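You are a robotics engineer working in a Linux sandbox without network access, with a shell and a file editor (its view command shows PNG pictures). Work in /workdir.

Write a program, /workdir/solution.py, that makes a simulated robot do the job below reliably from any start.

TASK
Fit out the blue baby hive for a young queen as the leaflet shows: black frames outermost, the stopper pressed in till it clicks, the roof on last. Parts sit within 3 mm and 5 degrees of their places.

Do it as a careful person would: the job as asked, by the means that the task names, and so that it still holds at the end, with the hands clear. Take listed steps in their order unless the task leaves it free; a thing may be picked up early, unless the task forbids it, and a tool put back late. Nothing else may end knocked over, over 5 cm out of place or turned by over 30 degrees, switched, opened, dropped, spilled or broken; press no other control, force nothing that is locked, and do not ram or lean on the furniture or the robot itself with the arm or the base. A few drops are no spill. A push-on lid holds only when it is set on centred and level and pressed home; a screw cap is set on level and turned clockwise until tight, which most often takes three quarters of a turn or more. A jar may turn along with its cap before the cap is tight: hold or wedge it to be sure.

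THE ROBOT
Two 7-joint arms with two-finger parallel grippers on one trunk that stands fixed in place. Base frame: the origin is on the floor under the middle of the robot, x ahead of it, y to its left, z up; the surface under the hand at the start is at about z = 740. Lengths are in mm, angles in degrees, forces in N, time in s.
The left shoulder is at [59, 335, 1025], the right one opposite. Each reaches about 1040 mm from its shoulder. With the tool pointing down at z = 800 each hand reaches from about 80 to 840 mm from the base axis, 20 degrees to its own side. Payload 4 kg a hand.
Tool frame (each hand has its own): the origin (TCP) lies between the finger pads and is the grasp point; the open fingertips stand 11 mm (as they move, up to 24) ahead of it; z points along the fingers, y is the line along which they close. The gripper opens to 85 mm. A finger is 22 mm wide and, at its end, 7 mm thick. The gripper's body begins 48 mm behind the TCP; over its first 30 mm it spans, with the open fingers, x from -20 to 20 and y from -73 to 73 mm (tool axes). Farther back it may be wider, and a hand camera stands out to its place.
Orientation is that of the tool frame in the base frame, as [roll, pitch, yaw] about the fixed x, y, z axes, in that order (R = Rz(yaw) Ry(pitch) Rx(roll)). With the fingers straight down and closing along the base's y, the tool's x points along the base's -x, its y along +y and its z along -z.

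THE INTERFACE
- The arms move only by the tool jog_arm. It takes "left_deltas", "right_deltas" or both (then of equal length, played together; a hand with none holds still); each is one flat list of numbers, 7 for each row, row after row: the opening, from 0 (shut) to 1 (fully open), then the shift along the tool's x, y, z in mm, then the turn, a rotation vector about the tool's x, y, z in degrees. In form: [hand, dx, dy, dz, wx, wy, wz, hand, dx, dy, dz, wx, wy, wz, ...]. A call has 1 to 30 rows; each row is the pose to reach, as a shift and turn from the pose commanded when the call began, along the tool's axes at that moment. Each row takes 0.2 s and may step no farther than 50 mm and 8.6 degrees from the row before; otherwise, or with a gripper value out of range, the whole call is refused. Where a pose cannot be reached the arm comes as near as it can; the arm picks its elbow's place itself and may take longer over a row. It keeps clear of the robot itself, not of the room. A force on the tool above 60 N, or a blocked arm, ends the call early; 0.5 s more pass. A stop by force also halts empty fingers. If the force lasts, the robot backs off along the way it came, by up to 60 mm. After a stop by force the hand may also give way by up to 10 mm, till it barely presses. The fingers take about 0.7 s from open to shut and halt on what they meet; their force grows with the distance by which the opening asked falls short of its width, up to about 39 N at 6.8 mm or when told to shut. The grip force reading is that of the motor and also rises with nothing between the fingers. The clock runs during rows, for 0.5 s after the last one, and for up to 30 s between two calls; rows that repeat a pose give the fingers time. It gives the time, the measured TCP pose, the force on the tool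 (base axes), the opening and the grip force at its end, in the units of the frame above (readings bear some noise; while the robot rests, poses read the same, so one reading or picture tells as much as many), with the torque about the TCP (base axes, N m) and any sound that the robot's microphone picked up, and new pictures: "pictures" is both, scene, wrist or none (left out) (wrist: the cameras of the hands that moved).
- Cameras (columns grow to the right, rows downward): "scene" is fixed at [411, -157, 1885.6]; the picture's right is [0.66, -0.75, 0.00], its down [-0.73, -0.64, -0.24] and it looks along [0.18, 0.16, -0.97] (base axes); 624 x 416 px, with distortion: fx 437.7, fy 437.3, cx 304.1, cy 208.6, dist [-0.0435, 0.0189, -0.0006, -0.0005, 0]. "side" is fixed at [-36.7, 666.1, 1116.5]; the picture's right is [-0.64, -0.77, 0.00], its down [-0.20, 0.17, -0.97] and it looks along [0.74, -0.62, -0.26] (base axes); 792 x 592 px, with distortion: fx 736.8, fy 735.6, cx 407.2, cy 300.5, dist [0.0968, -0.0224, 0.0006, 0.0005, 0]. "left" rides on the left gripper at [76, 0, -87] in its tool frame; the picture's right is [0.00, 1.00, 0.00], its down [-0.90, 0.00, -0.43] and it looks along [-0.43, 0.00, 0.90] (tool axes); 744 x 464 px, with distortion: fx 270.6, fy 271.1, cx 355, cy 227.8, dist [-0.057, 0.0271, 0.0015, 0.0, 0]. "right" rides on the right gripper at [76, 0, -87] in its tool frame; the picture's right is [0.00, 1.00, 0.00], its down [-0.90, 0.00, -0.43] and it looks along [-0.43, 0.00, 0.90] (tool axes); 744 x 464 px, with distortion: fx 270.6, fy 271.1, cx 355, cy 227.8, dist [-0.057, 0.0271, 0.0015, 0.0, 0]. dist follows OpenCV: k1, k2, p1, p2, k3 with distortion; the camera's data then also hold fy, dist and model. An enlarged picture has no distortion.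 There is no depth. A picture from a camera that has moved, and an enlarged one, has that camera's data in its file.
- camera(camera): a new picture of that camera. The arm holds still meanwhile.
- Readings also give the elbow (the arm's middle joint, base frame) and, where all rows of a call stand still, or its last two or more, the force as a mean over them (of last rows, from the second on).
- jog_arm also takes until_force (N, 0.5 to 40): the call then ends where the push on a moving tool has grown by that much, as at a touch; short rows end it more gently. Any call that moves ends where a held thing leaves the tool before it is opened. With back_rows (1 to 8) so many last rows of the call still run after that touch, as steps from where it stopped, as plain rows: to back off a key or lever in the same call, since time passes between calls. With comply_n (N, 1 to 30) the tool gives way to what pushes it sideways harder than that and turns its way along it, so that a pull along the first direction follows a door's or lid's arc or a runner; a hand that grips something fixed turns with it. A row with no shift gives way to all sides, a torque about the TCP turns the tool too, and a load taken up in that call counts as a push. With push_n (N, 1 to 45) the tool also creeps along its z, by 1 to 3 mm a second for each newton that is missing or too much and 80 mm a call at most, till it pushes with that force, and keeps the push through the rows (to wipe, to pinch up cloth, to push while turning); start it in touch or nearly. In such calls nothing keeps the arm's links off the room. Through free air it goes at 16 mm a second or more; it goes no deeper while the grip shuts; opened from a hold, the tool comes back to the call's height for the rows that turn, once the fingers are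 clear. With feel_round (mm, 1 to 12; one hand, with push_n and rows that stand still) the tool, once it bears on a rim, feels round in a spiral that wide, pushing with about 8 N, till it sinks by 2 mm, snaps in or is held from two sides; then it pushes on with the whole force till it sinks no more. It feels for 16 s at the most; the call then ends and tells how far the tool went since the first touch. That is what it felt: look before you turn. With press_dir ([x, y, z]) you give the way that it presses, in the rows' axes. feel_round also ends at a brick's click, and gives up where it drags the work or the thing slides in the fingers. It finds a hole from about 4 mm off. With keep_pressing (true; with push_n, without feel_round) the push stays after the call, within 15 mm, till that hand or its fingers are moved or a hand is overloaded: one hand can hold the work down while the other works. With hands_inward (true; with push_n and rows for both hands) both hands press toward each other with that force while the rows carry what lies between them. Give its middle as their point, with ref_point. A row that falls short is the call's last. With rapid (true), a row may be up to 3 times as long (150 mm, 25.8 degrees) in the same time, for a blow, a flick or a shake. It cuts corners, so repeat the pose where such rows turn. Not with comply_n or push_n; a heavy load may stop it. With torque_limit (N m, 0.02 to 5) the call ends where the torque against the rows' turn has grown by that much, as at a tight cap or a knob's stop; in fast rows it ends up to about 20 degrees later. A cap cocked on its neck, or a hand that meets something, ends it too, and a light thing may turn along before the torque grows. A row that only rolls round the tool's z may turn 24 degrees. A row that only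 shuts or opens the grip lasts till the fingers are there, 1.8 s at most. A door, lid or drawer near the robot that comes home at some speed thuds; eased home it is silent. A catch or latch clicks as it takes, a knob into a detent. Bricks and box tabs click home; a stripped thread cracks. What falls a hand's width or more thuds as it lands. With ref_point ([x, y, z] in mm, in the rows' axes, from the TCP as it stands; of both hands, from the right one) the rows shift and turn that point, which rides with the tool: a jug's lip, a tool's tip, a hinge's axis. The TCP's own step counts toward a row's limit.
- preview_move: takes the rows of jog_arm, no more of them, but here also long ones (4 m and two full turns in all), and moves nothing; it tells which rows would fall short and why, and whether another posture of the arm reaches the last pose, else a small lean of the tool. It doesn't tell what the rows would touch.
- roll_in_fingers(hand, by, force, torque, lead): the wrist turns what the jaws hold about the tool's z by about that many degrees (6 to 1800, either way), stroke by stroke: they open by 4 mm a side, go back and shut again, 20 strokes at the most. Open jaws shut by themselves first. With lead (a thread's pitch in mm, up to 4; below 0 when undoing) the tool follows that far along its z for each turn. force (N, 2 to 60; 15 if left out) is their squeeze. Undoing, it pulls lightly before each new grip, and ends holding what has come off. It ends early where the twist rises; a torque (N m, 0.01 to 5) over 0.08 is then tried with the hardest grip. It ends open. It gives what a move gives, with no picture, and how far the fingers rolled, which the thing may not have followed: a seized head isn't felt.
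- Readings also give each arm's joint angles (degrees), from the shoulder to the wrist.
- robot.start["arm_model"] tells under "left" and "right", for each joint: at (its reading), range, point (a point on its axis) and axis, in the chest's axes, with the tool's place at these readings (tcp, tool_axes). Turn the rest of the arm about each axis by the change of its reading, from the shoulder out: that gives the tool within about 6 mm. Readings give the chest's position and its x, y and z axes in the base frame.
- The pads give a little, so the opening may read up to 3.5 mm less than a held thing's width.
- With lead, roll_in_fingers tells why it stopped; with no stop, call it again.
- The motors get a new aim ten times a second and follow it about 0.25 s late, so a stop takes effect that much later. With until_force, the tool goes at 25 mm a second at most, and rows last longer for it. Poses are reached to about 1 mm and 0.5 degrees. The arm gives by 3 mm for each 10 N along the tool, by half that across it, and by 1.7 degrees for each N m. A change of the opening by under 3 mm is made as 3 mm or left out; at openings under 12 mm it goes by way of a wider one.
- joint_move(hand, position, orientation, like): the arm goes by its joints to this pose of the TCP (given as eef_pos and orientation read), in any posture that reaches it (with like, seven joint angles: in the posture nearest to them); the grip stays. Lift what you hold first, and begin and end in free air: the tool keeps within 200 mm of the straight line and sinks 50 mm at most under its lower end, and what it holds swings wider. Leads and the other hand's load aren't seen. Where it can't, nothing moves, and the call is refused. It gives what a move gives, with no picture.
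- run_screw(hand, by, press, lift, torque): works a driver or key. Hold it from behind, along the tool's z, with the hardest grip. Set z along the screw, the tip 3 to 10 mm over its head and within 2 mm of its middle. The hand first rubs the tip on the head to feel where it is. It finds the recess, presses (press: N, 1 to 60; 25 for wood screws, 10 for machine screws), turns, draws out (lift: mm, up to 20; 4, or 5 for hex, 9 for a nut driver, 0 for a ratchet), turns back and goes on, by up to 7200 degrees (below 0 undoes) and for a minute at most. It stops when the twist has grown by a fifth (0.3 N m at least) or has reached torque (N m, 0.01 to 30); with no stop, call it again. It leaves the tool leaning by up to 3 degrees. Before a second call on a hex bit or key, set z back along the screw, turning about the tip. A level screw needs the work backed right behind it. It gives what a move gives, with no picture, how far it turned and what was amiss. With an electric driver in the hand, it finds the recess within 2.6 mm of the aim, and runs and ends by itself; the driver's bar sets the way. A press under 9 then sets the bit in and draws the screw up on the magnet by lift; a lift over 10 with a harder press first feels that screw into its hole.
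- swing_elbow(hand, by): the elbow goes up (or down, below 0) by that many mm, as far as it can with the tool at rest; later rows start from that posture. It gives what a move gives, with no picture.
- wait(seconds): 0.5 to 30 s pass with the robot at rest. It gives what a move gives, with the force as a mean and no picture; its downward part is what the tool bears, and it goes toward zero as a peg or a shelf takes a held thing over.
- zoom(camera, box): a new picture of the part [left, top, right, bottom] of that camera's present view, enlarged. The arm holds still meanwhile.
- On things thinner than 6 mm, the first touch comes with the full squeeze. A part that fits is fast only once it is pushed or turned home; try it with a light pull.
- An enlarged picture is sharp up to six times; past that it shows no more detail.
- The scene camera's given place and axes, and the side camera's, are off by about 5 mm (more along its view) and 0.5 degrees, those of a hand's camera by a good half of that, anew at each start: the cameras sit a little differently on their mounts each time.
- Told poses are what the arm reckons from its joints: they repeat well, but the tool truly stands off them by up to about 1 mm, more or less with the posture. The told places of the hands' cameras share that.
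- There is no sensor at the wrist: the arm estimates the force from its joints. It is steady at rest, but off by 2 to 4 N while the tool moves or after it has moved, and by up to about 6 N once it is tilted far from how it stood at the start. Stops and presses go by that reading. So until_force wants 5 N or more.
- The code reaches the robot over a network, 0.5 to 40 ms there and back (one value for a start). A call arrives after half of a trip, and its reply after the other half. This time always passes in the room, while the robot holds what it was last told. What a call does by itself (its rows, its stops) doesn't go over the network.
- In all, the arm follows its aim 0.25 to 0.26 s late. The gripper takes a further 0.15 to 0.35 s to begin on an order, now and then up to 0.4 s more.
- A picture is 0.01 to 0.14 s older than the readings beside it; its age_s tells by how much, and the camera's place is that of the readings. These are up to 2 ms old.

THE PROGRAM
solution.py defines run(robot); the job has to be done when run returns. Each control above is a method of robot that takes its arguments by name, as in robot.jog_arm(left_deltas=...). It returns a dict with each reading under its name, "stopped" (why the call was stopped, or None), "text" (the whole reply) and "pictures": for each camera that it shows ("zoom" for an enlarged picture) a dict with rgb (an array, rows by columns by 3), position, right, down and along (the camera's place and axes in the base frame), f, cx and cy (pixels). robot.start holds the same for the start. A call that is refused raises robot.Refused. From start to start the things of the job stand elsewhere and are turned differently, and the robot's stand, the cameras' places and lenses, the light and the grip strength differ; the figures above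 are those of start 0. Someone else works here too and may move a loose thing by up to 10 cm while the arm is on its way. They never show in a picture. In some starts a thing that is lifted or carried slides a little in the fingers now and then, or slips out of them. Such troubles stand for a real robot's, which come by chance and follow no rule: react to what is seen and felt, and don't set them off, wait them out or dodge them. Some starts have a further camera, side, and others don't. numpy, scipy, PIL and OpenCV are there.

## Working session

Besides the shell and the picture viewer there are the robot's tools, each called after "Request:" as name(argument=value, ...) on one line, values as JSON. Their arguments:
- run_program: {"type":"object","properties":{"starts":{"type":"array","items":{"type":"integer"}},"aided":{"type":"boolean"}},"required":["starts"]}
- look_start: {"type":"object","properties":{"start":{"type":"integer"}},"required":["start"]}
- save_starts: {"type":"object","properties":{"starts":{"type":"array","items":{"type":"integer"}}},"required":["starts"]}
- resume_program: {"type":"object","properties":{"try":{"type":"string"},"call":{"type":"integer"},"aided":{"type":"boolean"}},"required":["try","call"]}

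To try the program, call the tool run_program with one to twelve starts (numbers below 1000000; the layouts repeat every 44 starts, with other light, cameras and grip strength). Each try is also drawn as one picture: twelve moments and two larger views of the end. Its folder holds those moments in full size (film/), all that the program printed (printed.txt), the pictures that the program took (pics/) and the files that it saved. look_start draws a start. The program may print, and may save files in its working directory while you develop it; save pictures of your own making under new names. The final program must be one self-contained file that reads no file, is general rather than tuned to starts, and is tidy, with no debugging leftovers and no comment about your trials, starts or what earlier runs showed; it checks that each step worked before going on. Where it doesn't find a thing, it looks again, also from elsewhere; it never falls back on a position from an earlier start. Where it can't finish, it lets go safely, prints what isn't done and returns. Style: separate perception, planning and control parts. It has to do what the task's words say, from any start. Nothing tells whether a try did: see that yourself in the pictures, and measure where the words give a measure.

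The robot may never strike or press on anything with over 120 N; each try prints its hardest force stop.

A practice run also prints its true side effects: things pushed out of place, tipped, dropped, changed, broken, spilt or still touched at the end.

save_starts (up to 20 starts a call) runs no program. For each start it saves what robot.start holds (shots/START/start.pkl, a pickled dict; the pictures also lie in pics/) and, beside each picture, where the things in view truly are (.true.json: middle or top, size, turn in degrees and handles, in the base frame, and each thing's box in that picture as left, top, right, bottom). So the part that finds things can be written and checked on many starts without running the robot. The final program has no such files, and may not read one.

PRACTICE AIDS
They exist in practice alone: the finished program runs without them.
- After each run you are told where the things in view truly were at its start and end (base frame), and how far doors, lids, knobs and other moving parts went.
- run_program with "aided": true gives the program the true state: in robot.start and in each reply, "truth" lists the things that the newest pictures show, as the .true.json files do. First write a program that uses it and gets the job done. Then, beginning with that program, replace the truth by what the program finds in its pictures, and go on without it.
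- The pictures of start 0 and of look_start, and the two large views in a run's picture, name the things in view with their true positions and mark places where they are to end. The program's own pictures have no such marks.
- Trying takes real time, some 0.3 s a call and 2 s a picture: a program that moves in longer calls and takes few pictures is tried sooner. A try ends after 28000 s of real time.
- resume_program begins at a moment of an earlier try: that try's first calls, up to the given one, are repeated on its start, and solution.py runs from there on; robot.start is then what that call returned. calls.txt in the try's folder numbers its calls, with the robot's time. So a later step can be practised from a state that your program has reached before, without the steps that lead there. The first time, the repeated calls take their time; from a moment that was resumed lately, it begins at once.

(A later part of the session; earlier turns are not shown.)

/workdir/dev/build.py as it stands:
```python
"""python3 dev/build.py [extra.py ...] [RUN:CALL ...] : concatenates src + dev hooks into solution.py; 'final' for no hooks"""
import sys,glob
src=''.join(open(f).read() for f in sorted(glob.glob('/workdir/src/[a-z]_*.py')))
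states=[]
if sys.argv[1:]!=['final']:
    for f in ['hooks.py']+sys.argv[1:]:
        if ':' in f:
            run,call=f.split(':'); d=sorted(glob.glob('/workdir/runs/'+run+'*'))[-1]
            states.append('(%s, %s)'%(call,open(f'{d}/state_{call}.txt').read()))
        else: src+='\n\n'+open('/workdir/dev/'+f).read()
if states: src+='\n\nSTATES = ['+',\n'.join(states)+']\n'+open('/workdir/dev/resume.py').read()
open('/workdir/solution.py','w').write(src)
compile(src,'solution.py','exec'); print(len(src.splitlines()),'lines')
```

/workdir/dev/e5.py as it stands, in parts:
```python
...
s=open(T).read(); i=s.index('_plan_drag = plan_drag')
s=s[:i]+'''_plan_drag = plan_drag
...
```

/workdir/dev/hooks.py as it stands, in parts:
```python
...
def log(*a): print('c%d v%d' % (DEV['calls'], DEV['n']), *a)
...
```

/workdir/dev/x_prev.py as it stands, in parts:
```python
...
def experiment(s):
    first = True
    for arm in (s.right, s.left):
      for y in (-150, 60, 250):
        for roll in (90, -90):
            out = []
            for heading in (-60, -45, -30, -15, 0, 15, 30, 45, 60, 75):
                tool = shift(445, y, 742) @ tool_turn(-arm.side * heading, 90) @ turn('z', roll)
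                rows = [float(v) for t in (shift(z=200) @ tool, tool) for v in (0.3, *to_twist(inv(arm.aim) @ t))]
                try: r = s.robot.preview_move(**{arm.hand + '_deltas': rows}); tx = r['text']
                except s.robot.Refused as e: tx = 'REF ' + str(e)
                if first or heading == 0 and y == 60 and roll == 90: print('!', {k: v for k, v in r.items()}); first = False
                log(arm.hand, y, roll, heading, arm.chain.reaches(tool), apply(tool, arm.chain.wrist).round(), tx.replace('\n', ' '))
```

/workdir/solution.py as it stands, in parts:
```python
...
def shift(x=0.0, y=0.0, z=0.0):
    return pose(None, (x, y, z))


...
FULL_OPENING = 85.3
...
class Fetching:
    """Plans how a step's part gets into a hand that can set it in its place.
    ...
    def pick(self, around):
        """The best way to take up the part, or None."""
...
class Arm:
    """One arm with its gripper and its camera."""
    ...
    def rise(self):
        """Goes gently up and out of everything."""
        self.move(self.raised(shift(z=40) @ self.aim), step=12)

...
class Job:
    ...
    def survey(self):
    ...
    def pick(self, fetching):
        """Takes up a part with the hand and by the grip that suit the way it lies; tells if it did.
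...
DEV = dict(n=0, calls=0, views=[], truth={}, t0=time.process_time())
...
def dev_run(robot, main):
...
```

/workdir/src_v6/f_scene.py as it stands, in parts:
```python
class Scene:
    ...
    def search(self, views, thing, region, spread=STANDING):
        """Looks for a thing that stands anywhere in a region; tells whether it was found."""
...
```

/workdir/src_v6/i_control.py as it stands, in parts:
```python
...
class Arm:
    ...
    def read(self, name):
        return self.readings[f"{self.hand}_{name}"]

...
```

View /workdir/m.png

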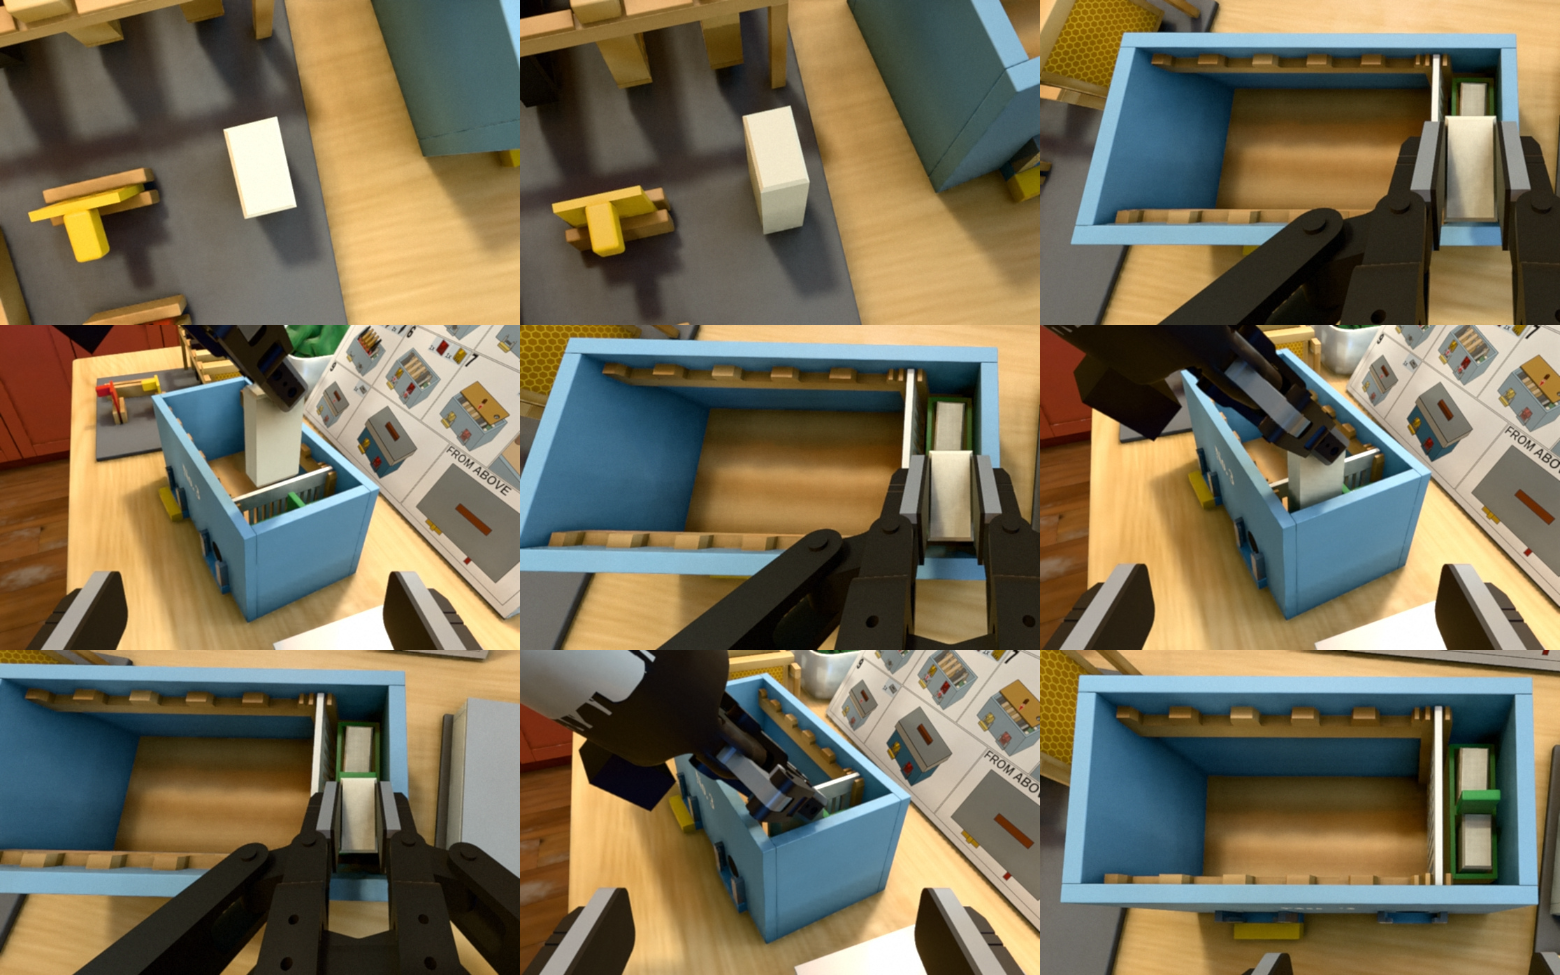

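```bash
cd /workdir; cat > dev/grips.py <<'E'
import glob,re,sys,collections
rows=[]
for d in sorted(sum([glob.glob('/workdir/runs/'+p) for p in sys.argv[1:]],[])):
    try: L=open(d+'/log.txt').read().splitlines()
    except: continue
    i=0
    for i,l in enumerate(L):
        if ' plan fondant block' in l and 'None' not in l:
            w0=float(re.search(r' w([\d.]+) ',l)[1]); seq=[];on=False;after=[]
            for m in L[i+1:i+140]:
                if ' plan ' in m or '=====' in m: break
                g=re.match(r'\s+\.c(\d+) (\w+) (\w) t\d+ \[.*?\] w ([\d.-]+) ([\d.-]+) F',m)
                if not g:
                    if on and 'res fondant' in m: on='done'
                    continue
                if on=='done':
                    if g[2]=='jog_a' and float(g[4])<w0+1: after.append(float(g[5]))
                    if len(after)>5: break
                elif on and g[2]=='jog_a' and float(g[4])<w0+3: seq.append('%s/%s%s'%(g[4],g[5],'!' if 'left the tool' in m else ''))
                elif 'until_force' in m and not on: on=True
            if seq: print(d[-12:],w0,' '.join(seq[:-1] if on=='done' else seq)[:90],'| held %.1f'%(sum(after)/max(1,len(after))))
E
python3 dev/grips.py '03[5-9]_*' | awk '{print}' | head -90
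```

```text
035_start100 21.0 20.9/1.1 20.3/2.7 | held 2.8
035_start100 21.0 20.3/2.8 | held 2.5
035_start101 21.0 20.8/3.2 | held 3.6
035_start101 21.0 20.8/3.7 | held 0.0
035_start102 21.0 20.4/3.2 | held 3.2
035_start102 21.0 20.7/1.7 20.4/3.5 | held 3.1
035_start103 21.0 20.7/2.5 20.7/3.7 | held 3.1
035_start105 21.0 20.3/2.4 20.3/2.9 | held 3.1
035_start105 21.0 20.8/2.0 20.3/2.5 20.3/2.3 | held 3.1
035_start107 21.0 20.8/1.1 20.4/2.6 20.4/2.8 | held 0.0
035_start107 21.0 20.8/2.4 20.8/2.5 | held 2.9
035_start107 21.0 20.8/0.5 20.4/2.4 20.4/2.7 | held 3.2
/035_start88 21.0 20.8/0.9 20.8/2.9 | held 2.5
/035_start88 21.0 20.8/2.1 20.8/2.5 | held 2.7
/035_start90 21.0 20.8/2.2 20.4/2.9 | held 3.1
/035_start90 21.0 20.8/2.5 20.8/3.2 | held 2.9
/035_start93 21.0 20.9/2.2 20.3/3.4 | held 3.2
/035_start93 21.0 20.9/1.4 20.3/2.8 | held 2.7
/035_start94 21.0 20.9/2.1 20.3/2.7 | held 2.8
/035_start94 21.0 20.3/2.6 20.3/3.1 | held 2.9
/035_start96 21.0 20.9/1.2 20.9/3.2 19.7/0.0! 19.7/0.1 | held 0.0
/035_start96 21.0 20.9/1.0 20.9/2.1 20.3/2.9 | held 2.7
/035_start96 21.0 20.9/1.5 20.3/3.0 | held 2.4
/035_start98 21.0 20.4/2.7 | held 2.6
/035_start98 21.0 20.9/1.0 20.4/2.5 20.4/3.2 | held 3.2
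036_start101 21.0 20.8/0.9 20.8/2.3 | held 2.5
036_start101 21.0 20.8/0.9 20.8/2.8 | held 2.4
036_start102 21.0 20.4/3.2 | held 3.2
036_start102 21.0 20.7/1.1 20.4/3.1 | held 2.8
036_start107 21.0 20.8/0.7 20.4/2.2 20.4/2.6 | held 2.6
036_start107 21.0 20.8/1.6 20.4/2.8 | held 2.9
/036_start53 21.0 20.8/0.6 20.8/2.5 20.4/2.7 | held 3.2
/036_start53 21.0 20.8/1.7 20.8/2.4 | held 2.7
/036_start58 21.0 20.7/1.6 20.4/3.1 | held 2.9
/036_start58 21.0 20.7/2.0 20.4/3.7 | held 3.3
/036_start63 21.0 20.8/1.1 20.4/2.5 20.4/3.0 | held 3.4
/036_start63 21.0 20.4/2.6 20.4/3.3 | held 3.4
037_start132 21.0 20.8/0.9 20.4/2.9 | held 2.9
037_start132 21.0 20.4/2.6 | held 2.6
037_start134 21.0 20.9/2.1 20.3/2.8 | held 2.6
037_start134 21.0 20.9/1.5 20.3/2.1 20.3/2.9 | held 3.2
037_start135 21.0 20.9/0.8 20.3/2.7 20.3/3.8 | held 3.4
037_start135 21.0 20.9/1.5 20.3/2.6 | held 2.8
037_start137 21.0 20.7/1.6 20.7/2.1 20.4/2.7 | held 2.5
037_start137 21.0 20.7/2.4 20.4/2.8 20.4/2.7 | held 2.8
037_start138 21.0 20.7/1.7 20.4/3.5 | held 2.9
037_start140 21.0 20.9/1.1 20.3/3.2 | held 2.6
037_start140 21.0 20.3/2.4 20.3/3.0 | held 3.4
037_start141 21.0 20.8/1.0 20.8/2.5 20.4/2.7 | held 3.0
037_start141 21.0 20.8/0.8 20.4/2.9 20.4/2.7 | held 2.8
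037_start143 21.0 20.8/2.3 20.4/2.8 | held 2.8
037_start143 21.0 20.4/2.7 | held 2.7
037_start145 21.0 20.7/1.9 20.4/3.2 | held 3.0
037_start145 21.0 20.7/3.5 | held 2.8
037_start146 21.0 20.5/3.5 | held 3.2
037_start146 21.0 20.8/1.7 20.5/3.3 | held 3.0
037_start149 21.0 20.8/2.4 20.4/3.3 | held 2.8
037_start149 21.0 20.8/2.0 20.4/2.6 | held 2.4
037_start151 21.0 20.8/2.3 | held 2.1
037_start151 21.0 20.8/1.7 20.8/3.1 | held 2.7
039_start154 21.0 20.9/1.1 20.5/2.3 20.5/3.0 | held 2.9
039_start154 21.0 20.9/1.1 19.1/0.1! 19.6/0.0 19.6/0.0 18.5/0.0 18.5/0.0 18.5/0.1 18.5/0.1 17.6/0.5 18.0/0.5 | held 2.8
039_start154 21.0 20.5/2.7 20.5/2.6 | held 2.4
039_start154 21.0 20.9/1.3 20.5/3.0 22.9/0.1! 18.7/0.1 18.7/0.0 18.7/0.0 18.7/0.1 18.0/0.9 18.5/1.2 18.0/2.5 | held 2.7
039_start156 21.0 20.6/1.8 20.3/2.8 20.3/3.6 | held 3.1
039_start156 21.0 20.3/1.9 20.3/3.1 | held 3.1
039_start157 21.0 20.4/2.0 20.4/3.5 | held 3.5
039_start157 21.0 20.7/1.4 20.4/2.8 | held 3.1
039_start160 21.0 20.7/2.3 20.7/3.1 | held 2.8
039_start160 21.0 20.7/1.7 20.7/2.7 | held 2.7
039_start161 21.0 20.8/0.7 20.0/0.1! 20.0/0.0 18.8/0.0 18.8/0.0 19.2/0.1 18.8/1.6 18.4/3.5 | held 3.0
039_start161 21.0 20.8/1.0 20.4/2.6 | held 2.6
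039_start163 21.0 20.5/2.5 | held 3.0
039_start163 21.0 20.5/3.2 | held 2.9
039_start163 21.0 20.8/0.9 20.8/2.4 20.5/3.7 | held 3.9
```

```bash
cd /workdir; cat > dev/closing.py <<'E'
# practice only: compares ways of closing on a fondant block
DEV['tail'] = 700
class Enough(Exception): pass
def trial(s, part, pick):
    def order(opening, rows):
        r = s.robot.jog_arm(**{s.hand + '_deltas': [opening / FULL_OPENING, 0, 0, 0, 0, 0, 0] * rows}); s.opening = opening; s.readings.update(r); return r
    aim = 19.8; counts = defaultdict(lambda: [0, 0]); last = []
    for i in range(120):
        kind = ((5, 3), (14, 3), (5, 1), (14, 1))[i % 4]
        order(aim + 1.2 + kind[0], kind[1]); r = order(aim, kind[1]); f = s.read('gripper_force')
        counts[kind][0] += 1
        if r['stopped'] or f < 0.5 or f > 6:
            counts[kind][1] += 1; print('! event', i, kind, 'aim %.1f' % aim, s.width, f, bool(r['stopped']))
            for _ in range(14):
                order(aim + 15, 3); order(aim, 3)
                if s.read('gripper_force') > 2: break
                aim -= 0.3
            print('!   new aim %.1f' % aim)
            if aim < 13: break
    print('! counts', dict(counts)); order(40, 3); raise Enough
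Arm.take = trial
def run_(s):
    s.survey()
    for step in s.steps[2:4]:
        try: s.pick(Fetching(replace(step, base=s.scene.hive, place=shift(99, 0, 13)), (s.left.chain, s.right.chain)))
        except Enough: s.left.rise()
Job.run = run_
E
python3 dev/build.py closing.py; cat >> solution.py <<'E'


_run = run
def run(robot): dev_run(robot, _run)
E
```

```text
2794 lines
```

Request:
run_program(starts=[154,161,96])

```text
start 154: the program ran to its end; ended at 869 s after 600 calls; force stops 0; side effects: hive fondant0 broken; hive fondant1 broken; picture: runs/040_start154/film.png
truly, at the start (base frame, mm): baby hive middle [695.0, -31.0, 797.0], turned -68.0 degrees; queen excluder middle [609.0, 333.0, 796.0], turned -92.0 degrees; feeder middle [612.0, 401.0, 796.0], turned -92.0 degrees; fondant block middle [643.0, 178.0, 784.0], turned -92.0 degrees; entrance slide middle [639.0, 260.0, 774.0], turned -92.0 degrees; fondant block middle [573.0, 180.0, 784.0], turned -92.0 degrees; vent slide middle [570.0, 263.0, 774.0], turned -92.0 degrees; foundation frame middle [767.0, 333.0, 800.0], turned -92.0 degrees; comb frame middle [769.0, 383.0, 800.0], turned -92.0 degrees; comb frame middle [763.0, 233.0, 800.0], turned -92.0 degrees; comb frame middle [761.0, 183.0, 800.0], turned -92.0 degrees; foundation frame middle [765.0, 283.0, 800.0], turned -92.0 degrees; inner cover middle [582.0, -320.0, 759.0], turned -90.0 degrees; hive roof middle [740.0, -344.0, 777.0], turned -90.0 degrees; feed hole stopper middle [583.0, -471.0, 757.0], turned -90.0 degrees; roof board middle [670.0, -344.0, 744.0], turned -90.0 degrees
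truly, at the end (base frame, mm): baby hive middle [695.0, -31.0, 797.0], turned -68.0 degrees; queen excluder middle [609.0, 333.0, 796.0], turned -92.0 degrees; feeder middle [612.0, 401.0, 796.0], turned -92.0 degrees; fondant block middle [644.0, 177.0, 784.0], turned -91.0 degrees; entrance slide middle [639.0, 260.0, 774.0], turned -92.0 degrees; fondant block middle [573.0, 178.0, 784.0], turned -93.0 degrees; vent slide middle [569.0, 263.0, 774.0], turned -92.0 degrees; foundation frame middle [767.0, 333.0, 800.0], turned -92.0 degrees; comb frame middle [769.0, 383.0, 800.0], turned -92.0 degrees; comb frame middle [763.0, 233.0, 800.0], turned -92.0 degrees; comb frame middle [761.0, 183.0, 800.0], turned -92.0 degrees; foundation frame middle [765.0, 283.0, 800.0], turned -92.0 degrees; inner cover middle [582.0, -320.0, 759.0], turned -90.0 degrees; hive roof middle [740.0, -344.0, 777.0], turned -90.0 degrees; feed hole stopper middle [583.0, -471.0, 757.0], turned -90.0 degrees; comb board middle [687.0, 286.0, 787.0], turned -92.0 degrees
! event 4 (5, 3) aim 19.8 22.4 0.0 True
!   new aim 16.8
! counts {(5, 3): [30, 1], (14, 3): [30, 0], (5, 1): [30, 0], (14, 1): [30, 0]}
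! event 0 (5, 3) aim 19.8 22.9 0.1 True
!   new aim 15.6
! counts {(5, 3): [30, 1], (14, 3): [30, 0], (5, 1): [30, 0], (14, 1): [30, 0]}

start 161: the program ran to its end; ended at 840 s after 581 calls; force stops 0; side effects: none; picture: runs/040_start161/film.png
truly, at the start (base frame, mm): baby hive middle [678.0, -30.0, 797.0], turned -71.0 degrees; queen excluder middle [616.0, 336.0, 796.0], turned -89.0 degrees; feeder middle [615.0, 404.0, 796.0], turned -89.0 degrees; fondant block middle [657.0, 182.0, 784.0], turned -89.0 degrees; entrance slide middle [650.0, 264.0, 774.0], turned -89.0 degrees; fondant block middle [587.0, 182.0, 784.0], turned -89.0 degrees; vent slide middle [580.0, 264.0, 774.0], turned -89.0 degrees; foundation frame middle [774.0, 344.0, 800.0], turned -89.0 degrees; comb frame middle [773.0, 394.0, 800.0], turned -89.0 degrees; comb frame middle [775.0, 244.0, 800.0], turned -89.0 degrees; comb frame middle [775.0, 194.0, 800.0], turned -89.0 degrees; foundation frame middle [774.0, 294.0, 800.0], turned -89.0 degrees; inner cover middle [591.0, -339.0, 759.0], turned -87.0 degrees; hive roof middle [750.0, -357.0, 777.0], turned -87.0 degrees; feed hole stopper middle [598.0, -490.0, 757.0], turned -87.0 degrees; comb board middle [696.0, 293.0, 787.0], turned -89.0 degrees
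truly, at the end (base frame, mm): baby hive middle [678.0, -30.0, 797.0], turned -71.0 degrees; queen excluder middle [616.0, 336.0, 796.0], turned -89.0 degrees; feeder middle [615.0, 404.0, 796.0], turned -89.0 degrees; fondant block middle [658.0, 181.0, 784.0], turned -89.0 degrees; entrance slide middle [650.0, 264.0, 774.0], turned -89.0 degrees; fondant block middle [589.0, 181.0, 784.0], turned -89.0 degrees; vent slide middle [580.0, 264.0, 774.0], turned -89.0 degrees; foundation frame middle [774.0, 344.0, 800.0], turned -89.0 degrees; comb frame middle [773.0, 394.0, 800.0], turned -89.0 degrees; comb frame middle [775.0, 244.0, 800.0], turned -89.0 degrees; comb frame middle [775.0, 194.0, 800.0], turned -89.0 degrees; foundation frame middle [774.0, 294.0, 800.0], turned -89.0 degrees; inner cover middle [591.0, -339.0, 759.0], turned -87.0 degrees; hive roof middle [750.0, -357.0, 777.0], turned -87.0 degrees; feed hole stopper middle [598.0, -490.0, 757.0], turned -87.0 degrees; comb board middle [696.0, 293.0, 787.0], turned -89.0 degrees
! event 26 (5, 1) aim 19.8 26.8 1.2 True
!   new aim 18.0
! event 91 (14, 1) aim 18.0 18.8 0.4 False
!   new aim 18.0
! counts {(5, 3): [30, 0], (14, 3): [30, 0], (5, 1): [30, 1], (14, 1): [30, 1]}
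! event 60 (5, 3) aim 19.8 20.4 0.7 True
!   new aim 17.4
! counts {(5, 3): [30, 1], (14, 3): [30, 0], (5, 1): [30, 0], (14, 1): [30, 0]}

start 96: the program ran to its end; ended at 812 s after 569 calls; force stops 0; side effects: none; picture: runs/040_start96/film.png
truly, at the start (base frame, mm): baby hive middle [718.0, -9.0, 797.0], turned -82.0 degrees; queen excluder middle [607.0, 341.0, 796.0], turned -94.0 degrees; feeder middle [611.0, 409.0, 796.0], turned -94.0 degrees; fondant block middle [637.0, 185.0, 784.0], turned -94.0 degrees; entrance slide middle [636.0, 267.0, 774.0], turned -94.0 degrees; fondant block middle [568.0, 189.0, 784.0], turned -94.0 degrees; vent slide middle [566.0, 272.0, 774.0], turned -94.0 degrees; foundation frame middle [765.0, 337.0, 800.0], turned -94.0 degrees; comb frame middle [768.0, 387.0, 800.0], turned -94.0 degrees; comb frame middle [759.0, 238.0, 800.0], turned -94.0 degrees; comb frame middle [756.0, 188.0, 800.0], turned -94.0 degrees; foundation frame middle [762.0, 287.0, 800.0], turned -94.0 degrees; inner cover middle [592.0, -325.0, 759.0], turned -95.0 degrees; hive roof middle [747.0, -363.0, 777.0], turned -95.0 degrees; feed hole stopper middle [579.0, -476.0, 757.0], turned -95.0 degrees; comb board middle [684.0, 292.0, 787.0], turned -94.0 degrees
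truly, at the end (base frame, mm): baby hive middle [718.0, -9.0, 797.0], turned -82.0 degrees; queen excluder middle [607.0, 341.0, 796.0], turned -94.0 degrees; feeder middle [611.0, 409.0, 796.0], turned -94.0 degrees; fondant block middle [641.0, 186.0, 784.0], turned -93.0 degrees; entrance slide middle [636.0, 267.0, 774.0], turned -94.0 degrees; fondant block middle [570.0, 189.0, 784.0], turned -93.0 degrees; vent slide middle [566.0, 272.0, 774.0], turned -94.0 degrees; foundation frame middle [765.0, 337.0, 800.0], turned -94.0 degrees; comb frame middle [768.0, 387.0, 800.0], turned -94.0 degrees; comb frame middle [759.0, 238.0, 800.0], turned -94.0 degrees; comb frame middle [756.0, 188.0, 800.0], turned -94.0 degrees; foundation frame middle [762.0, 287.0, 800.0], turned -94.0 degrees; inner cover middle [592.0, -325.0, 759.0], turned -95.0 degrees; hive roof middle [747.0, -363.0, 777.0], turned -95.0 degrees; feed hole stopper middle [579.0, -476.0, 757.0], turned -95.0 degrees; comb board middle [684.0, 292.0, 787.0], turned -94.0 degrees
! event 0 (5, 3) aim 19.8 18.8 0.1 True
!   new aim 18.3
! event 5 (14, 3) aim 18.3 19.1 0.4 False
!   new aim 18.3
! event 30 (5, 1) aim 18.3 19.1 0.2 False
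!   new aim 18.3
! event 111 (14, 1) aim 18.3 19.1 0.4 False
!   new aim 18.3
! counts {(5, 3): [30, 1], (14, 3): [30, 1], (5, 1): [30, 1], (14, 1): [30, 1]}
! counts {(5, 3): [30, 0], (14, 3): [30, 0], (5, 1): [30, 0], (14, 1): [30, 0]}
```

```bash
cd /workdir; python3 - <<'E'
p='dev/closing.py'; s=open(p).read()
s=s.replace("kind = ((5, 3), (14, 3), (5, 1), (14, 1))[i % 4]","kind = ((14, 3), (8, 3))[part is DEV['job'].scene.fondants[1]]")
s=s.replace("if r['stopped'] or f < 0.5 or f > 6:","if r['stopped'] or f < 0.3 or f > 6:").replace("range(120)","range(150)")
s=s.replace("def run_(s):\n","def run_(s):\n    DEV['job'] = s\n")
open(p,'w').write(s)
E
python3 dev/build.py closing.py; cat >> solution.py <<'E'


_run = run
def run(robot): dev_run(robot, _run)
E
```

```text
2795 lines
```

Request:
run_program(starts=[154,161,96], aided=true)

```text
start 154: the program ran to its end; ended at 1168 s after 726 calls; force stops 0; side effects: hive fondant0 broken; hive fondant1 broken; picture: runs/041_start154/film.png
truly, at the start (base frame, mm): baby hive middle [695.0, -31.0, 797.0], turned -68.0 degrees; queen excluder middle [609.0, 333.0, 796.0], turned -92.0 degrees; feeder middle [612.0, 401.0, 796.0], turned -92.0 degrees; fondant block middle [643.0, 178.0, 784.0], turned -92.0 degrees; entrance slide middle [639.0, 260.0, 774.0], turned -92.0 degrees; fondant block middle [573.0, 180.0, 784.0], turned -92.0 degrees; vent slide middle [570.0, 263.0, 774.0], turned -92.0 degrees; foundation frame middle [767.0, 333.0, 800.0], turned -92.0 degrees; comb frame middle [769.0, 383.0, 800.0], turned -92.0 degrees; comb frame middle [763.0, 233.0, 800.0], turned -92.0 degrees; comb frame middle [761.0, 183.0, 800.0], turned -92.0 degrees; foundation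 frame middle [765.0, 283.0, 800.0], turned -92.0 degrees; inner cover middle [582.0, -320.0, 759.0], turned -90.0 degrees; hive roof middle [740.0, -344.0, 777.0], turned -90.0 degrees; feed hole stopper middle [583.0, -471.0, 757.0], turned -90.0 degrees; roof board middle [670.0, -344.0, 744.0], turned -90.0 degrees
truly, at the end (base frame, mm): baby hive middle [695.0, -31.0, 797.0], turned -68.0 degrees; queen excluder middle [609.0, 334.0, 796.0], turned -92.0 degrees; feeder middle [612.0, 401.0, 796.0], turned -92.0 degrees; fondant block middle [644.0, 178.0, 784.0], turned -92.0 degrees; entrance slide middle [639.0, 260.0, 774.0], turned -92.0 degrees; fondant block middle [573.0, 181.0, 784.0], turned -92.0 degrees; vent slide middle [569.0, 263.0, 774.0], turned -92.0 degrees; foundation frame middle [767.0, 333.0, 800.0], turned -92.0 degrees; comb frame middle [769.0, 383.0, 800.0], turned -92.0 degrees; comb frame middle [763.0, 233.0, 800.0], turned -92.0 degrees; comb frame middle [761.0, 183.0, 800.0], turned -92.0 degrees; foundation frame middle [765.0, 283.0, 800.0], turned -92.0 degrees; inner cover middle [582.0, -320.0, 759.0], turned -90.0 degrees; hive roof middle [740.0, -344.0, 777.0], turned -90.0 degrees; feed hole stopper middle [583.0, -471.0, 757.0], turned -90.0 degrees; comb board middle [687.0, 286.0, 787.0], turned -92.0 degrees
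! event 4 (14, 3) aim 19.8 19.1 0.0 True
!   new aim 16.8
! counts {(14, 3): [150, 1]}
! event 22 (8, 3) aim 19.8 22.0 1.0 True
!   new aim 15.9
! event 32 (8, 3) aim 15.9 16.7 0.2 False
!   new aim 15.6
! counts {(8, 3): [150, 2]}

start 161: the program ran to its end; ended at 1110 s after 687 calls; force stops 0; side effects: none; picture: runs/041_start161/film.png
truly, at the start (base frame, mm): baby hive middle [678.0, -30.0, 797.0], turned -71.0 degrees; queen excluder middle [616.0, 336.0, 796.0], turned -89.0 degrees; feeder middle [615.0, 404.0, 796.0], turned -89.0 degrees; fondant block middle [657.0, 182.0, 784.0], turned -89.0 degrees; entrance slide middle [650.0, 264.0, 774.0], turned -89.0 degrees; fondant block middle [587.0, 182.0, 784.0], turned -89.0 degrees; vent slide middle [580.0, 264.0, 774.0], turned -89.0 degrees; foundation frame middle [774.0, 344.0, 800.0], turned -89.0 degrees; comb frame middle [773.0, 394.0, 800.0], turned -89.0 degrees; comb frame middle [775.0, 244.0, 800.0], turned -89.0 degrees; comb frame middle [775.0, 194.0, 800.0], turned -89.0 degrees; foundation frame middle [774.0, 294.0, 800.0], turned -89.0 degrees; inner cover middle [591.0, -339.0, 759.0], turned -87.0 degrees; hive roof middle [750.0, -357.0, 777.0], turned -87.0 degrees; feed hole stopper middle [598.0, -490.0, 757.0], turned -87.0 degrees; comb board middle [696.0, 293.0, 787.0], turned -89.0 degrees
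truly, at the end (base frame, mm): baby hive middle [678.0, -30.0, 797.0], turned -71.0 degrees; queen excluder middle [616.0, 337.0, 796.0], turned -89.0 degrees; feeder middle [615.0, 404.0, 796.0], turned -89.0 degrees; fondant block middle [658.0, 183.0, 784.0], turned -89.0 degrees; entrance slide middle [650.0, 264.0, 774.0], turned -89.0 degrees; fondant block middle [591.0, 182.0, 784.0], turned -90.0 degrees; vent slide middle [580.0, 264.0, 774.0], turned -89.0 degrees; foundation frame middle [774.0, 344.0, 800.0], turned -89.0 degrees; comb frame middle [773.0, 394.0, 800.0], turned -89.0 degrees; comb frame middle [775.0, 244.0, 800.0], turned -89.0 degrees; comb frame middle [775.0, 194.0, 800.0], turned -89.0 degrees; foundation frame middle [774.0, 294.0, 800.0], turned -89.0 degrees; inner cover middle [591.0, -339.0, 759.0], turned -87.0 degrees; hive roof middle [750.0, -357.0, 777.0], turned -87.0 degrees; feed hole stopper middle [598.0, -490.0, 757.0], turned -87.0 degrees; comb board middle [696.0, 293.0, 787.0], turned -89.0 degrees
! counts {(14, 3): [150, 0]}
! event 127 (8, 3) aim 19.8 20.0 0.1 True
!   new aim 17.7
! event 129 (8, 3) aim 17.7 18.0 0.1 False
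!   new aim 17.4
! counts {(8, 3): [150, 2]}

start 96: the program ran to its end; ended at 1077 s after 671 calls; force stops 0; side effects: none; picture: runs/041_start96/film.png
truly, at the start (base frame, mm): baby hive middle [718.0, -9.0, 797.0], turned -82.0 degrees; queen excluder middle [607.0, 341.0, 796.0], turned -94.0 degrees; feeder middle [611.0, 409.0, 796.0], turned -94.0 degrees; fondant block middle [637.0, 185.0, 784.0], turned -94.0 degrees; entrance slide middle [636.0, 267.0, 774.0], turned -94.0 degrees; fondant block middle [568.0, 189.0, 784.0], turned -94.0 degrees; vent slide middle [566.0, 272.0, 774.0], turned -94.0 degrees; foundation frame middle [765.0, 337.0, 800.0], turned -94.0 degrees; comb frame middle [768.0, 387.0, 800.0], turned -94.0 degrees; comb frame middle [759.0, 238.0, 800.0], turned -94.0 degrees; comb frame middle [756.0, 188.0, 800.0], turned -94.0 degrees; foundation frame middle [762.0, 287.0, 800.0], turned -94.0 degrees; inner cover middle [592.0, -325.0, 759.0], turned -95.0 degrees; hive roof middle [747.0, -363.0, 777.0], turned -95.0 degrees; feed hole stopper middle [579.0, -476.0, 757.0], turned -95.0 degrees; comb board middle [684.0, 292.0, 787.0], turned -94.0 degrees
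truly, at the end (base frame, mm): baby hive middle [718.0, -9.0, 797.0], turned -82.0 degrees; queen excluder middle [607.0, 342.0, 796.0], turned -94.0 degrees; feeder middle [611.0, 409.0, 796.0], turned -94.0 degrees; fondant block middle [639.0, 184.0, 784.0], turned -94.0 degrees; entrance slide middle [636.0, 267.0, 774.0], turned -94.0 degrees; fondant block middle [564.0, 188.0, 784.0], turned -93.0 degrees; vent slide middle [566.0, 272.0, 774.0], turned -94.0 degrees; foundation frame middle [765.0, 337.0, 800.0], turned -94.0 degrees; comb frame middle [768.0, 387.0, 800.0], turned -94.0 degrees; comb frame middle [759.0, 238.0, 800.0], turned -94.0 degrees; comb frame middle [756.0, 188.0, 800.0], turned -94.0 degrees; foundation frame middle [762.0, 287.0, 800.0], turned -94.0 degrees; inner cover middle [592.0, -325.0, 759.0], turned -95.0 degrees; hive roof middle [747.0, -363.0, 777.0], turned -95.0 degrees; feed hole stopper middle [579.0, -476.0, 757.0], turned -95.0 degrees; comb board middle [684.0, 292.0, 787.0], turned -94.0 degrees
! counts {(14, 3): [150, 0]}
! counts {(8, 3): [150, 0]}
```

```bash
cd /workdir; python3 - <<'E'
p='dev/closing.py'; s=open(p).read()
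a=s.index("    aim = 19.8;"); b=s.index("Arm.take = trial")
s=s[:a]+'''    out = []
    for aim, start, count in ((20.1, 35, 35), (19.8, 52, 25), (19.8, 35, 25), (19.5, 35, 15), (19.8, 26, 15)):
        forces = []
        for i in range(count):
            order(start, 3); r = order(aim, 3)
            if r['stopped']: break
            forces.append(s.read('gripper_force'))
        out.append('%g/%g:%s%.1f+-%.1f' % (aim, start, 'EVENT@%d ' % i if r['stopped'] else '', np.mean(forces or [0]), np.std(forces or [0])))
        if r['stopped']: break
    print('!', *out); order(40, 3); raise Enough
'''+s[b:]
open(p,'w').write(s)
E
python3 dev/build.py closing.py; cat >> solution.py <<'E'


_run = run
def run(robot): dev_run(robot, _run)
E
```

```text
2791 lines
```

Request:
run_program(starts=[154,161,135,146], aided=true)

```text
start 154: the program ran to its end; ended at 448 s after 246 calls; force stops 0; side effects: hive fondant1 broken; picture: runs/042_start154/film.png
truly, at the start (base frame, mm): baby hive middle [695.0, -31.0, 797.0], turned -68.0 degrees; queen excluder middle [609.0, 333.0, 796.0], turned -92.0 degrees; feeder middle [612.0, 401.0, 796.0], turned -92.0 degrees; fondant block middle [643.0, 178.0, 784.0], turned -92.0 degrees; entrance slide middle [639.0, 260.0, 774.0], turned -92.0 degrees; fondant block middle [573.0, 180.0, 784.0], turned -92.0 degrees; vent slide middle [570.0, 263.0, 774.0], turned -92.0 degrees; foundation frame middle [767.0, 333.0, 800.0], turned -92.0 degrees; comb frame middle [769.0, 383.0, 800.0], turned -92.0 degrees; comb frame middle [763.0, 233.0, 800.0], turned -92.0 degrees; comb frame middle [761.0, 183.0, 800.0], turned -92.0 degrees; foundation frame middle [765.0, 283.0, 800.0], turned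 -92.0 degrees; inner cover middle [582.0, -320.0, 759.0], turned -90.0 degrees; hive roof middle [740.0, -344.0, 777.0], turned -90.0 degrees; feed hole stopper middle [583.0, -471.0, 757.0], turned -90.0 degrees; roof board middle [670.0, -344.0, 744.0], turned -90.0 degrees
truly, at the end (base frame, mm): baby hive middle [695.0, -31.0, 797.0], turned -68.0 degrees; queen excluder middle [609.0, 333.0, 796.0], turned -92.0 degrees; feeder middle [612.0, 401.0, 796.0], turned -92.0 degrees; fondant block middle [645.0, 177.0, 784.0], turned -92.0 degrees; entrance slide middle [639.0, 260.0, 774.0], turned -92.0 degrees; fondant block middle [573.0, 181.0, 784.0], turned -92.0 degrees; vent slide middle [569.0, 263.0, 774.0], turned -92.0 degrees; foundation frame middle [767.0, 333.0, 800.0], turned -92.0 degrees; comb frame middle [769.0, 383.0, 800.0], turned -92.0 degrees; comb frame middle [763.0, 233.0, 800.0], turned -92.0 degrees; comb frame middle [761.0, 183.0, 800.0], turned -92.0 degrees; foundation frame middle [765.0, 283.0, 800.0], turned -92.0 degrees; inner cover middle [582.0, -320.0, 759.0], turned -90.0 degrees; hive roof middle [740.0, -344.0, 777.0], turned -90.0 degrees; feed hole stopper middle [583.0, -471.0, 757.0], turned -90.0 degrees; comb board middle [687.0, 286.0, 787.0], turned -92.0 degrees
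! 20.1/35:1.6+-0.8 19.8/52:EVENT@14 2.6+-0.8
! 20.1/35:1.6+-0.7 19.8/52:EVENT@2 3.0+-0.6

start 161: the program ran to its end; ended at 882 s after 527 calls; force stops 0; side effects: none; picture: runs/042_start161/film.png
truly, at the start (base frame, mm): baby hive middle [678.0, -30.0, 797.0], turned -71.0 degrees; queen excluder middle [616.0, 336.0, 796.0], turned -89.0 degrees; feeder middle [615.0, 404.0, 796.0], turned -89.0 degrees; fondant block middle [657.0, 182.0, 784.0], turned -89.0 degrees; entrance slide middle [650.0, 264.0, 774.0], turned -89.0 degrees; fondant block middle [587.0, 182.0, 784.0], turned -89.0 degrees; vent slide middle [580.0, 264.0, 774.0], turned -89.0 degrees; foundation frame middle [774.0, 344.0, 800.0], turned -89.0 degrees; comb frame middle [773.0, 394.0, 800.0], turned -89.0 degrees; comb frame middle [775.0, 244.0, 800.0], turned -89.0 degrees; comb frame middle [775.0, 194.0, 800.0], turned -89.0 degrees; foundation frame middle [774.0, 294.0, 800.0], turned -89.0 degrees; inner cover middle [591.0, -339.0, 759.0], turned -87.0 degrees; hive roof middle [750.0, -357.0, 777.0], turned -87.0 degrees; feed hole stopper middle [598.0, -490.0, 757.0], turned -87.0 degrees; comb board middle [696.0, 293.0, 787.0], turned -89.0 degrees
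truly, at the end (base frame, mm): baby hive middle [678.0, -30.0, 797.0], turned -71.0 degrees; queen excluder middle [616.0, 336.0, 796.0], turned -89.0 degrees; feeder middle [615.0, 404.0, 796.0], turned -89.0 degrees; fondant block middle [657.0, 181.0, 784.0], turned -90.0 degrees; entrance slide middle [650.0, 264.0, 774.0], turned -89.0 degrees; fondant block middle [587.0, 181.0, 784.0], turned -89.0 degrees; vent slide middle [580.0, 264.0, 774.0], turned -89.0 degrees; foundation frame middle [774.0, 344.0, 800.0], turned -89.0 degrees; comb frame middle [773.0, 394.0, 800.0], turned -89.0 degrees; comb frame middle [775.0, 244.0, 800.0], turned -89.0 degrees; comb frame middle [775.0, 194.0, 800.0], turned -89.0 degrees; foundation frame middle [774.0, 294.0, 800.0], turned -89.0 degrees; inner cover middle [591.0, -339.0, 759.0], turned -87.0 degrees; hive roof middle [750.0, -357.0, 777.0], turned -87.0 degrees; feed hole stopper middle [598.0, -490.0, 757.0], turned -87.0 degrees; comb board middle [696.0, 293.0, 787.0], turned -89.0 degrees
! 20.1/35:2.0+-0.9 19.8/52:2.9+-0.8 19.8/35:2.7+-0.9 19.5/35:4.0+-0.3 19.8/26:2.7+-0.9
! 20.1/35:2.0+-0.9 19.8/52:3.0+-0.9 19.8/35:2.9+-0.8 19.5/35:3.9+-0.3 19.8/26:2.7+-0.8

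start 135: the program ran to its end; ended at 805 s after 471 calls; force stops 0; side effects: hive fondant0 broken; picture: runs/042_start135/film.png
truly, at the start (base frame, mm): baby hive middle [729.0, -22.0, 797.0], turned -102.0 degrees; queen excluder middle [601.0, 327.0, 796.0], turned -89.0 degrees; feeder middle [600.0, 396.0, 796.0], turned -89.0 degrees; fondant block middle [645.0, 174.0, 784.0], turned -89.0 degrees; entrance slide middle [636.0, 256.0, 774.0], turned -89.0 degrees; fondant block middle [575.0, 173.0, 784.0], turned -89.0 degrees; vent slide middle [566.0, 255.0, 774.0], turned -89.0 degrees; foundation frame middle [759.0, 337.0, 800.0], turned -89.0 degrees; comb frame middle [758.0, 387.0, 800.0], turned -89.0 degrees; comb frame middle [761.0, 237.0, 800.0], turned -89.0 degrees; comb frame middle [762.0, 187.0, 800.0], turned -89.0 degrees; foundation frame middle [760.0, 287.0, 800.0], turned -89.0 degrees; inner cover middle [618.0, -352.0, 759.0], turned -94.0 degrees; hive roof middle [774.0, -387.0, 777.0], turned -94.0 degrees; feed hole stopper middle [609.0, -502.0, 757.0], turned -94.0 degrees; comb board middle [682.0, 285.0, 787.0], turned -89.0 degrees
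truly, at the end (base frame, mm): baby hive middle [729.0, -22.0, 797.0], turned -102.0 degrees; queen excluder middle [601.0, 327.0, 796.0], turned -89.0 degrees; feeder middle [600.0, 396.0, 796.0], turned -89.0 degrees; fondant block middle [645.0, 174.0, 784.0], turned -90.0 degrees; entrance slide middle [636.0, 256.0, 774.0], turned -89.0 degrees; fondant block middle [575.0, 172.0, 784.0], turned -89.0 degrees; vent slide middle [566.0, 255.0, 774.0], turned -89.0 degrees; foundation frame middle [759.0, 337.0, 800.0], turned -89.0 degrees; comb frame middle [758.0, 387.0, 800.0], turned -89.0 degrees; comb frame middle [761.0, 237.0, 800.0], turned -89.0 degrees; comb frame middle [762.0, 187.0, 800.0], turned -89.0 degrees; foundation frame middle [760.0, 287.0, 800.0], turned -89.0 degrees; inner cover middle [618.0, -352.0, 759.0], turned -94.0 degrees; hive roof middle [774.0, -387.0, 777.0], turned -94.0 degrees; feed hole stopper middle [609.0, -502.0, 757.0], turned -94.0 degrees; comb board middle [682.0, 285.0, 787.0], turned -89.0 degrees
! 20.1/35:2.2+-0.8 19.8/52:2.9+-0.9 19.8/35:2.8+-1.0 19.5/35:4.1+-0.5 19.8/26:EVENT@0 0.0+-0.0
! 20.1/35:2.0+-0.9 19.8/52:2.9+-0.9 19.8/35:2.8+-0.8 19.5/35:4.2+-0.3 19.8/26:EVENT@0 0.0+-0.0

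start 146: the program ran to its end; ended at 840 s after 499 calls; force stops 0; side effects: none; picture: runs/042_start146/film.png
truly, at the start (base frame, mm): baby hive middle [752.0, 3.0, 797.0], turned -80.0 degrees; queen excluder middle [587.0, 350.0, 796.0], turned -89.0 degrees; feeder middle [586.0, 419.0, 796.0], turned -89.0 degrees; fondant block middle [630.0, 197.0, 784.0], turned -89.0 degrees; entrance slide middle [622.0, 279.0, 774.0], turned -89.0 degrees; fondant block middle [560.0, 196.0, 784.0], turned -89.0 degrees; vent slide middle [552.0, 278.0, 774.0], turned -89.0 degrees; foundation frame middle [745.0, 360.0, 800.0], turned -89.0 degrees; comb frame middle [744.0, 410.0, 800.0], turned -89.0 degrees; comb frame middle [747.0, 260.0, 800.0], turned -89.0 degrees; comb frame middle [748.0, 210.0, 800.0], turned -89.0 degrees; foundation frame middle [746.0, 310.0, 800.0], turned -89.0 degrees; inner cover middle [590.0, -310.0, 759.0], turned -92.0 degrees; hive roof middle [747.0, -341.0, 777.0], turned -92.0 degrees; feed hole stopper middle [584.0, -461.0, 757.0], turned -92.0 degrees; comb board middle [668.0, 308.0, 787.0], turned -89.0 degrees
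truly, at the end (base frame, mm): baby hive middle [752.0, 3.0, 797.0], turned -80.0 degrees; queen excluder middle [587.0, 350.0, 796.0], turned -89.0 degrees; feeder middle [586.0, 419.0, 796.0], turned -89.0 degrees; fondant block middle [631.0, 197.0, 784.0], turned -89.0 degrees; entrance slide middle [622.0, 279.0, 774.0], turned -89.0 degrees; fondant block middle [561.0, 197.0, 784.0], turned -89.0 degrees; vent slide middle [552.0, 278.0, 774.0], turned -89.0 degrees; foundation frame middle [745.0, 360.0, 800.0], turned -89.0 degrees; comb frame middle [744.0, 410.0, 800.0], turned -89.0 degrees; comb frame middle [747.0, 260.0, 800.0], turned -89.0 degrees; comb frame middle [748.0, 210.0, 800.0], turned -89.0 degrees; foundation frame middle [746.0, 310.0, 800.0], turned -89.0 degrees; inner cover middle [590.0, -310.0, 759.0], turned -92.0 degrees; hive roof middle [747.0, -341.0, 777.0], turned -92.0 degrees; feed hole stopper middle [584.0, -461.0, 757.0], turned -92.0 degrees; comb board middle [668.0, 308.0, 787.0], turned -89.0 degrees
! 20.1/35:2.1+-0.9 19.8/52:3.1+-1.0 19.8/35:3.2+-0.9 19.5/35:4.3+-0.3 19.8/26:3.1+-0.9
! 20.1/35:2.1+-1.0 19.8/52:3.2+-0.9 19.8/35:3.2+-0.9 19.5/35:4.2+-0.3 19.8/26:EVENT@0 0.0+-0.0
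```

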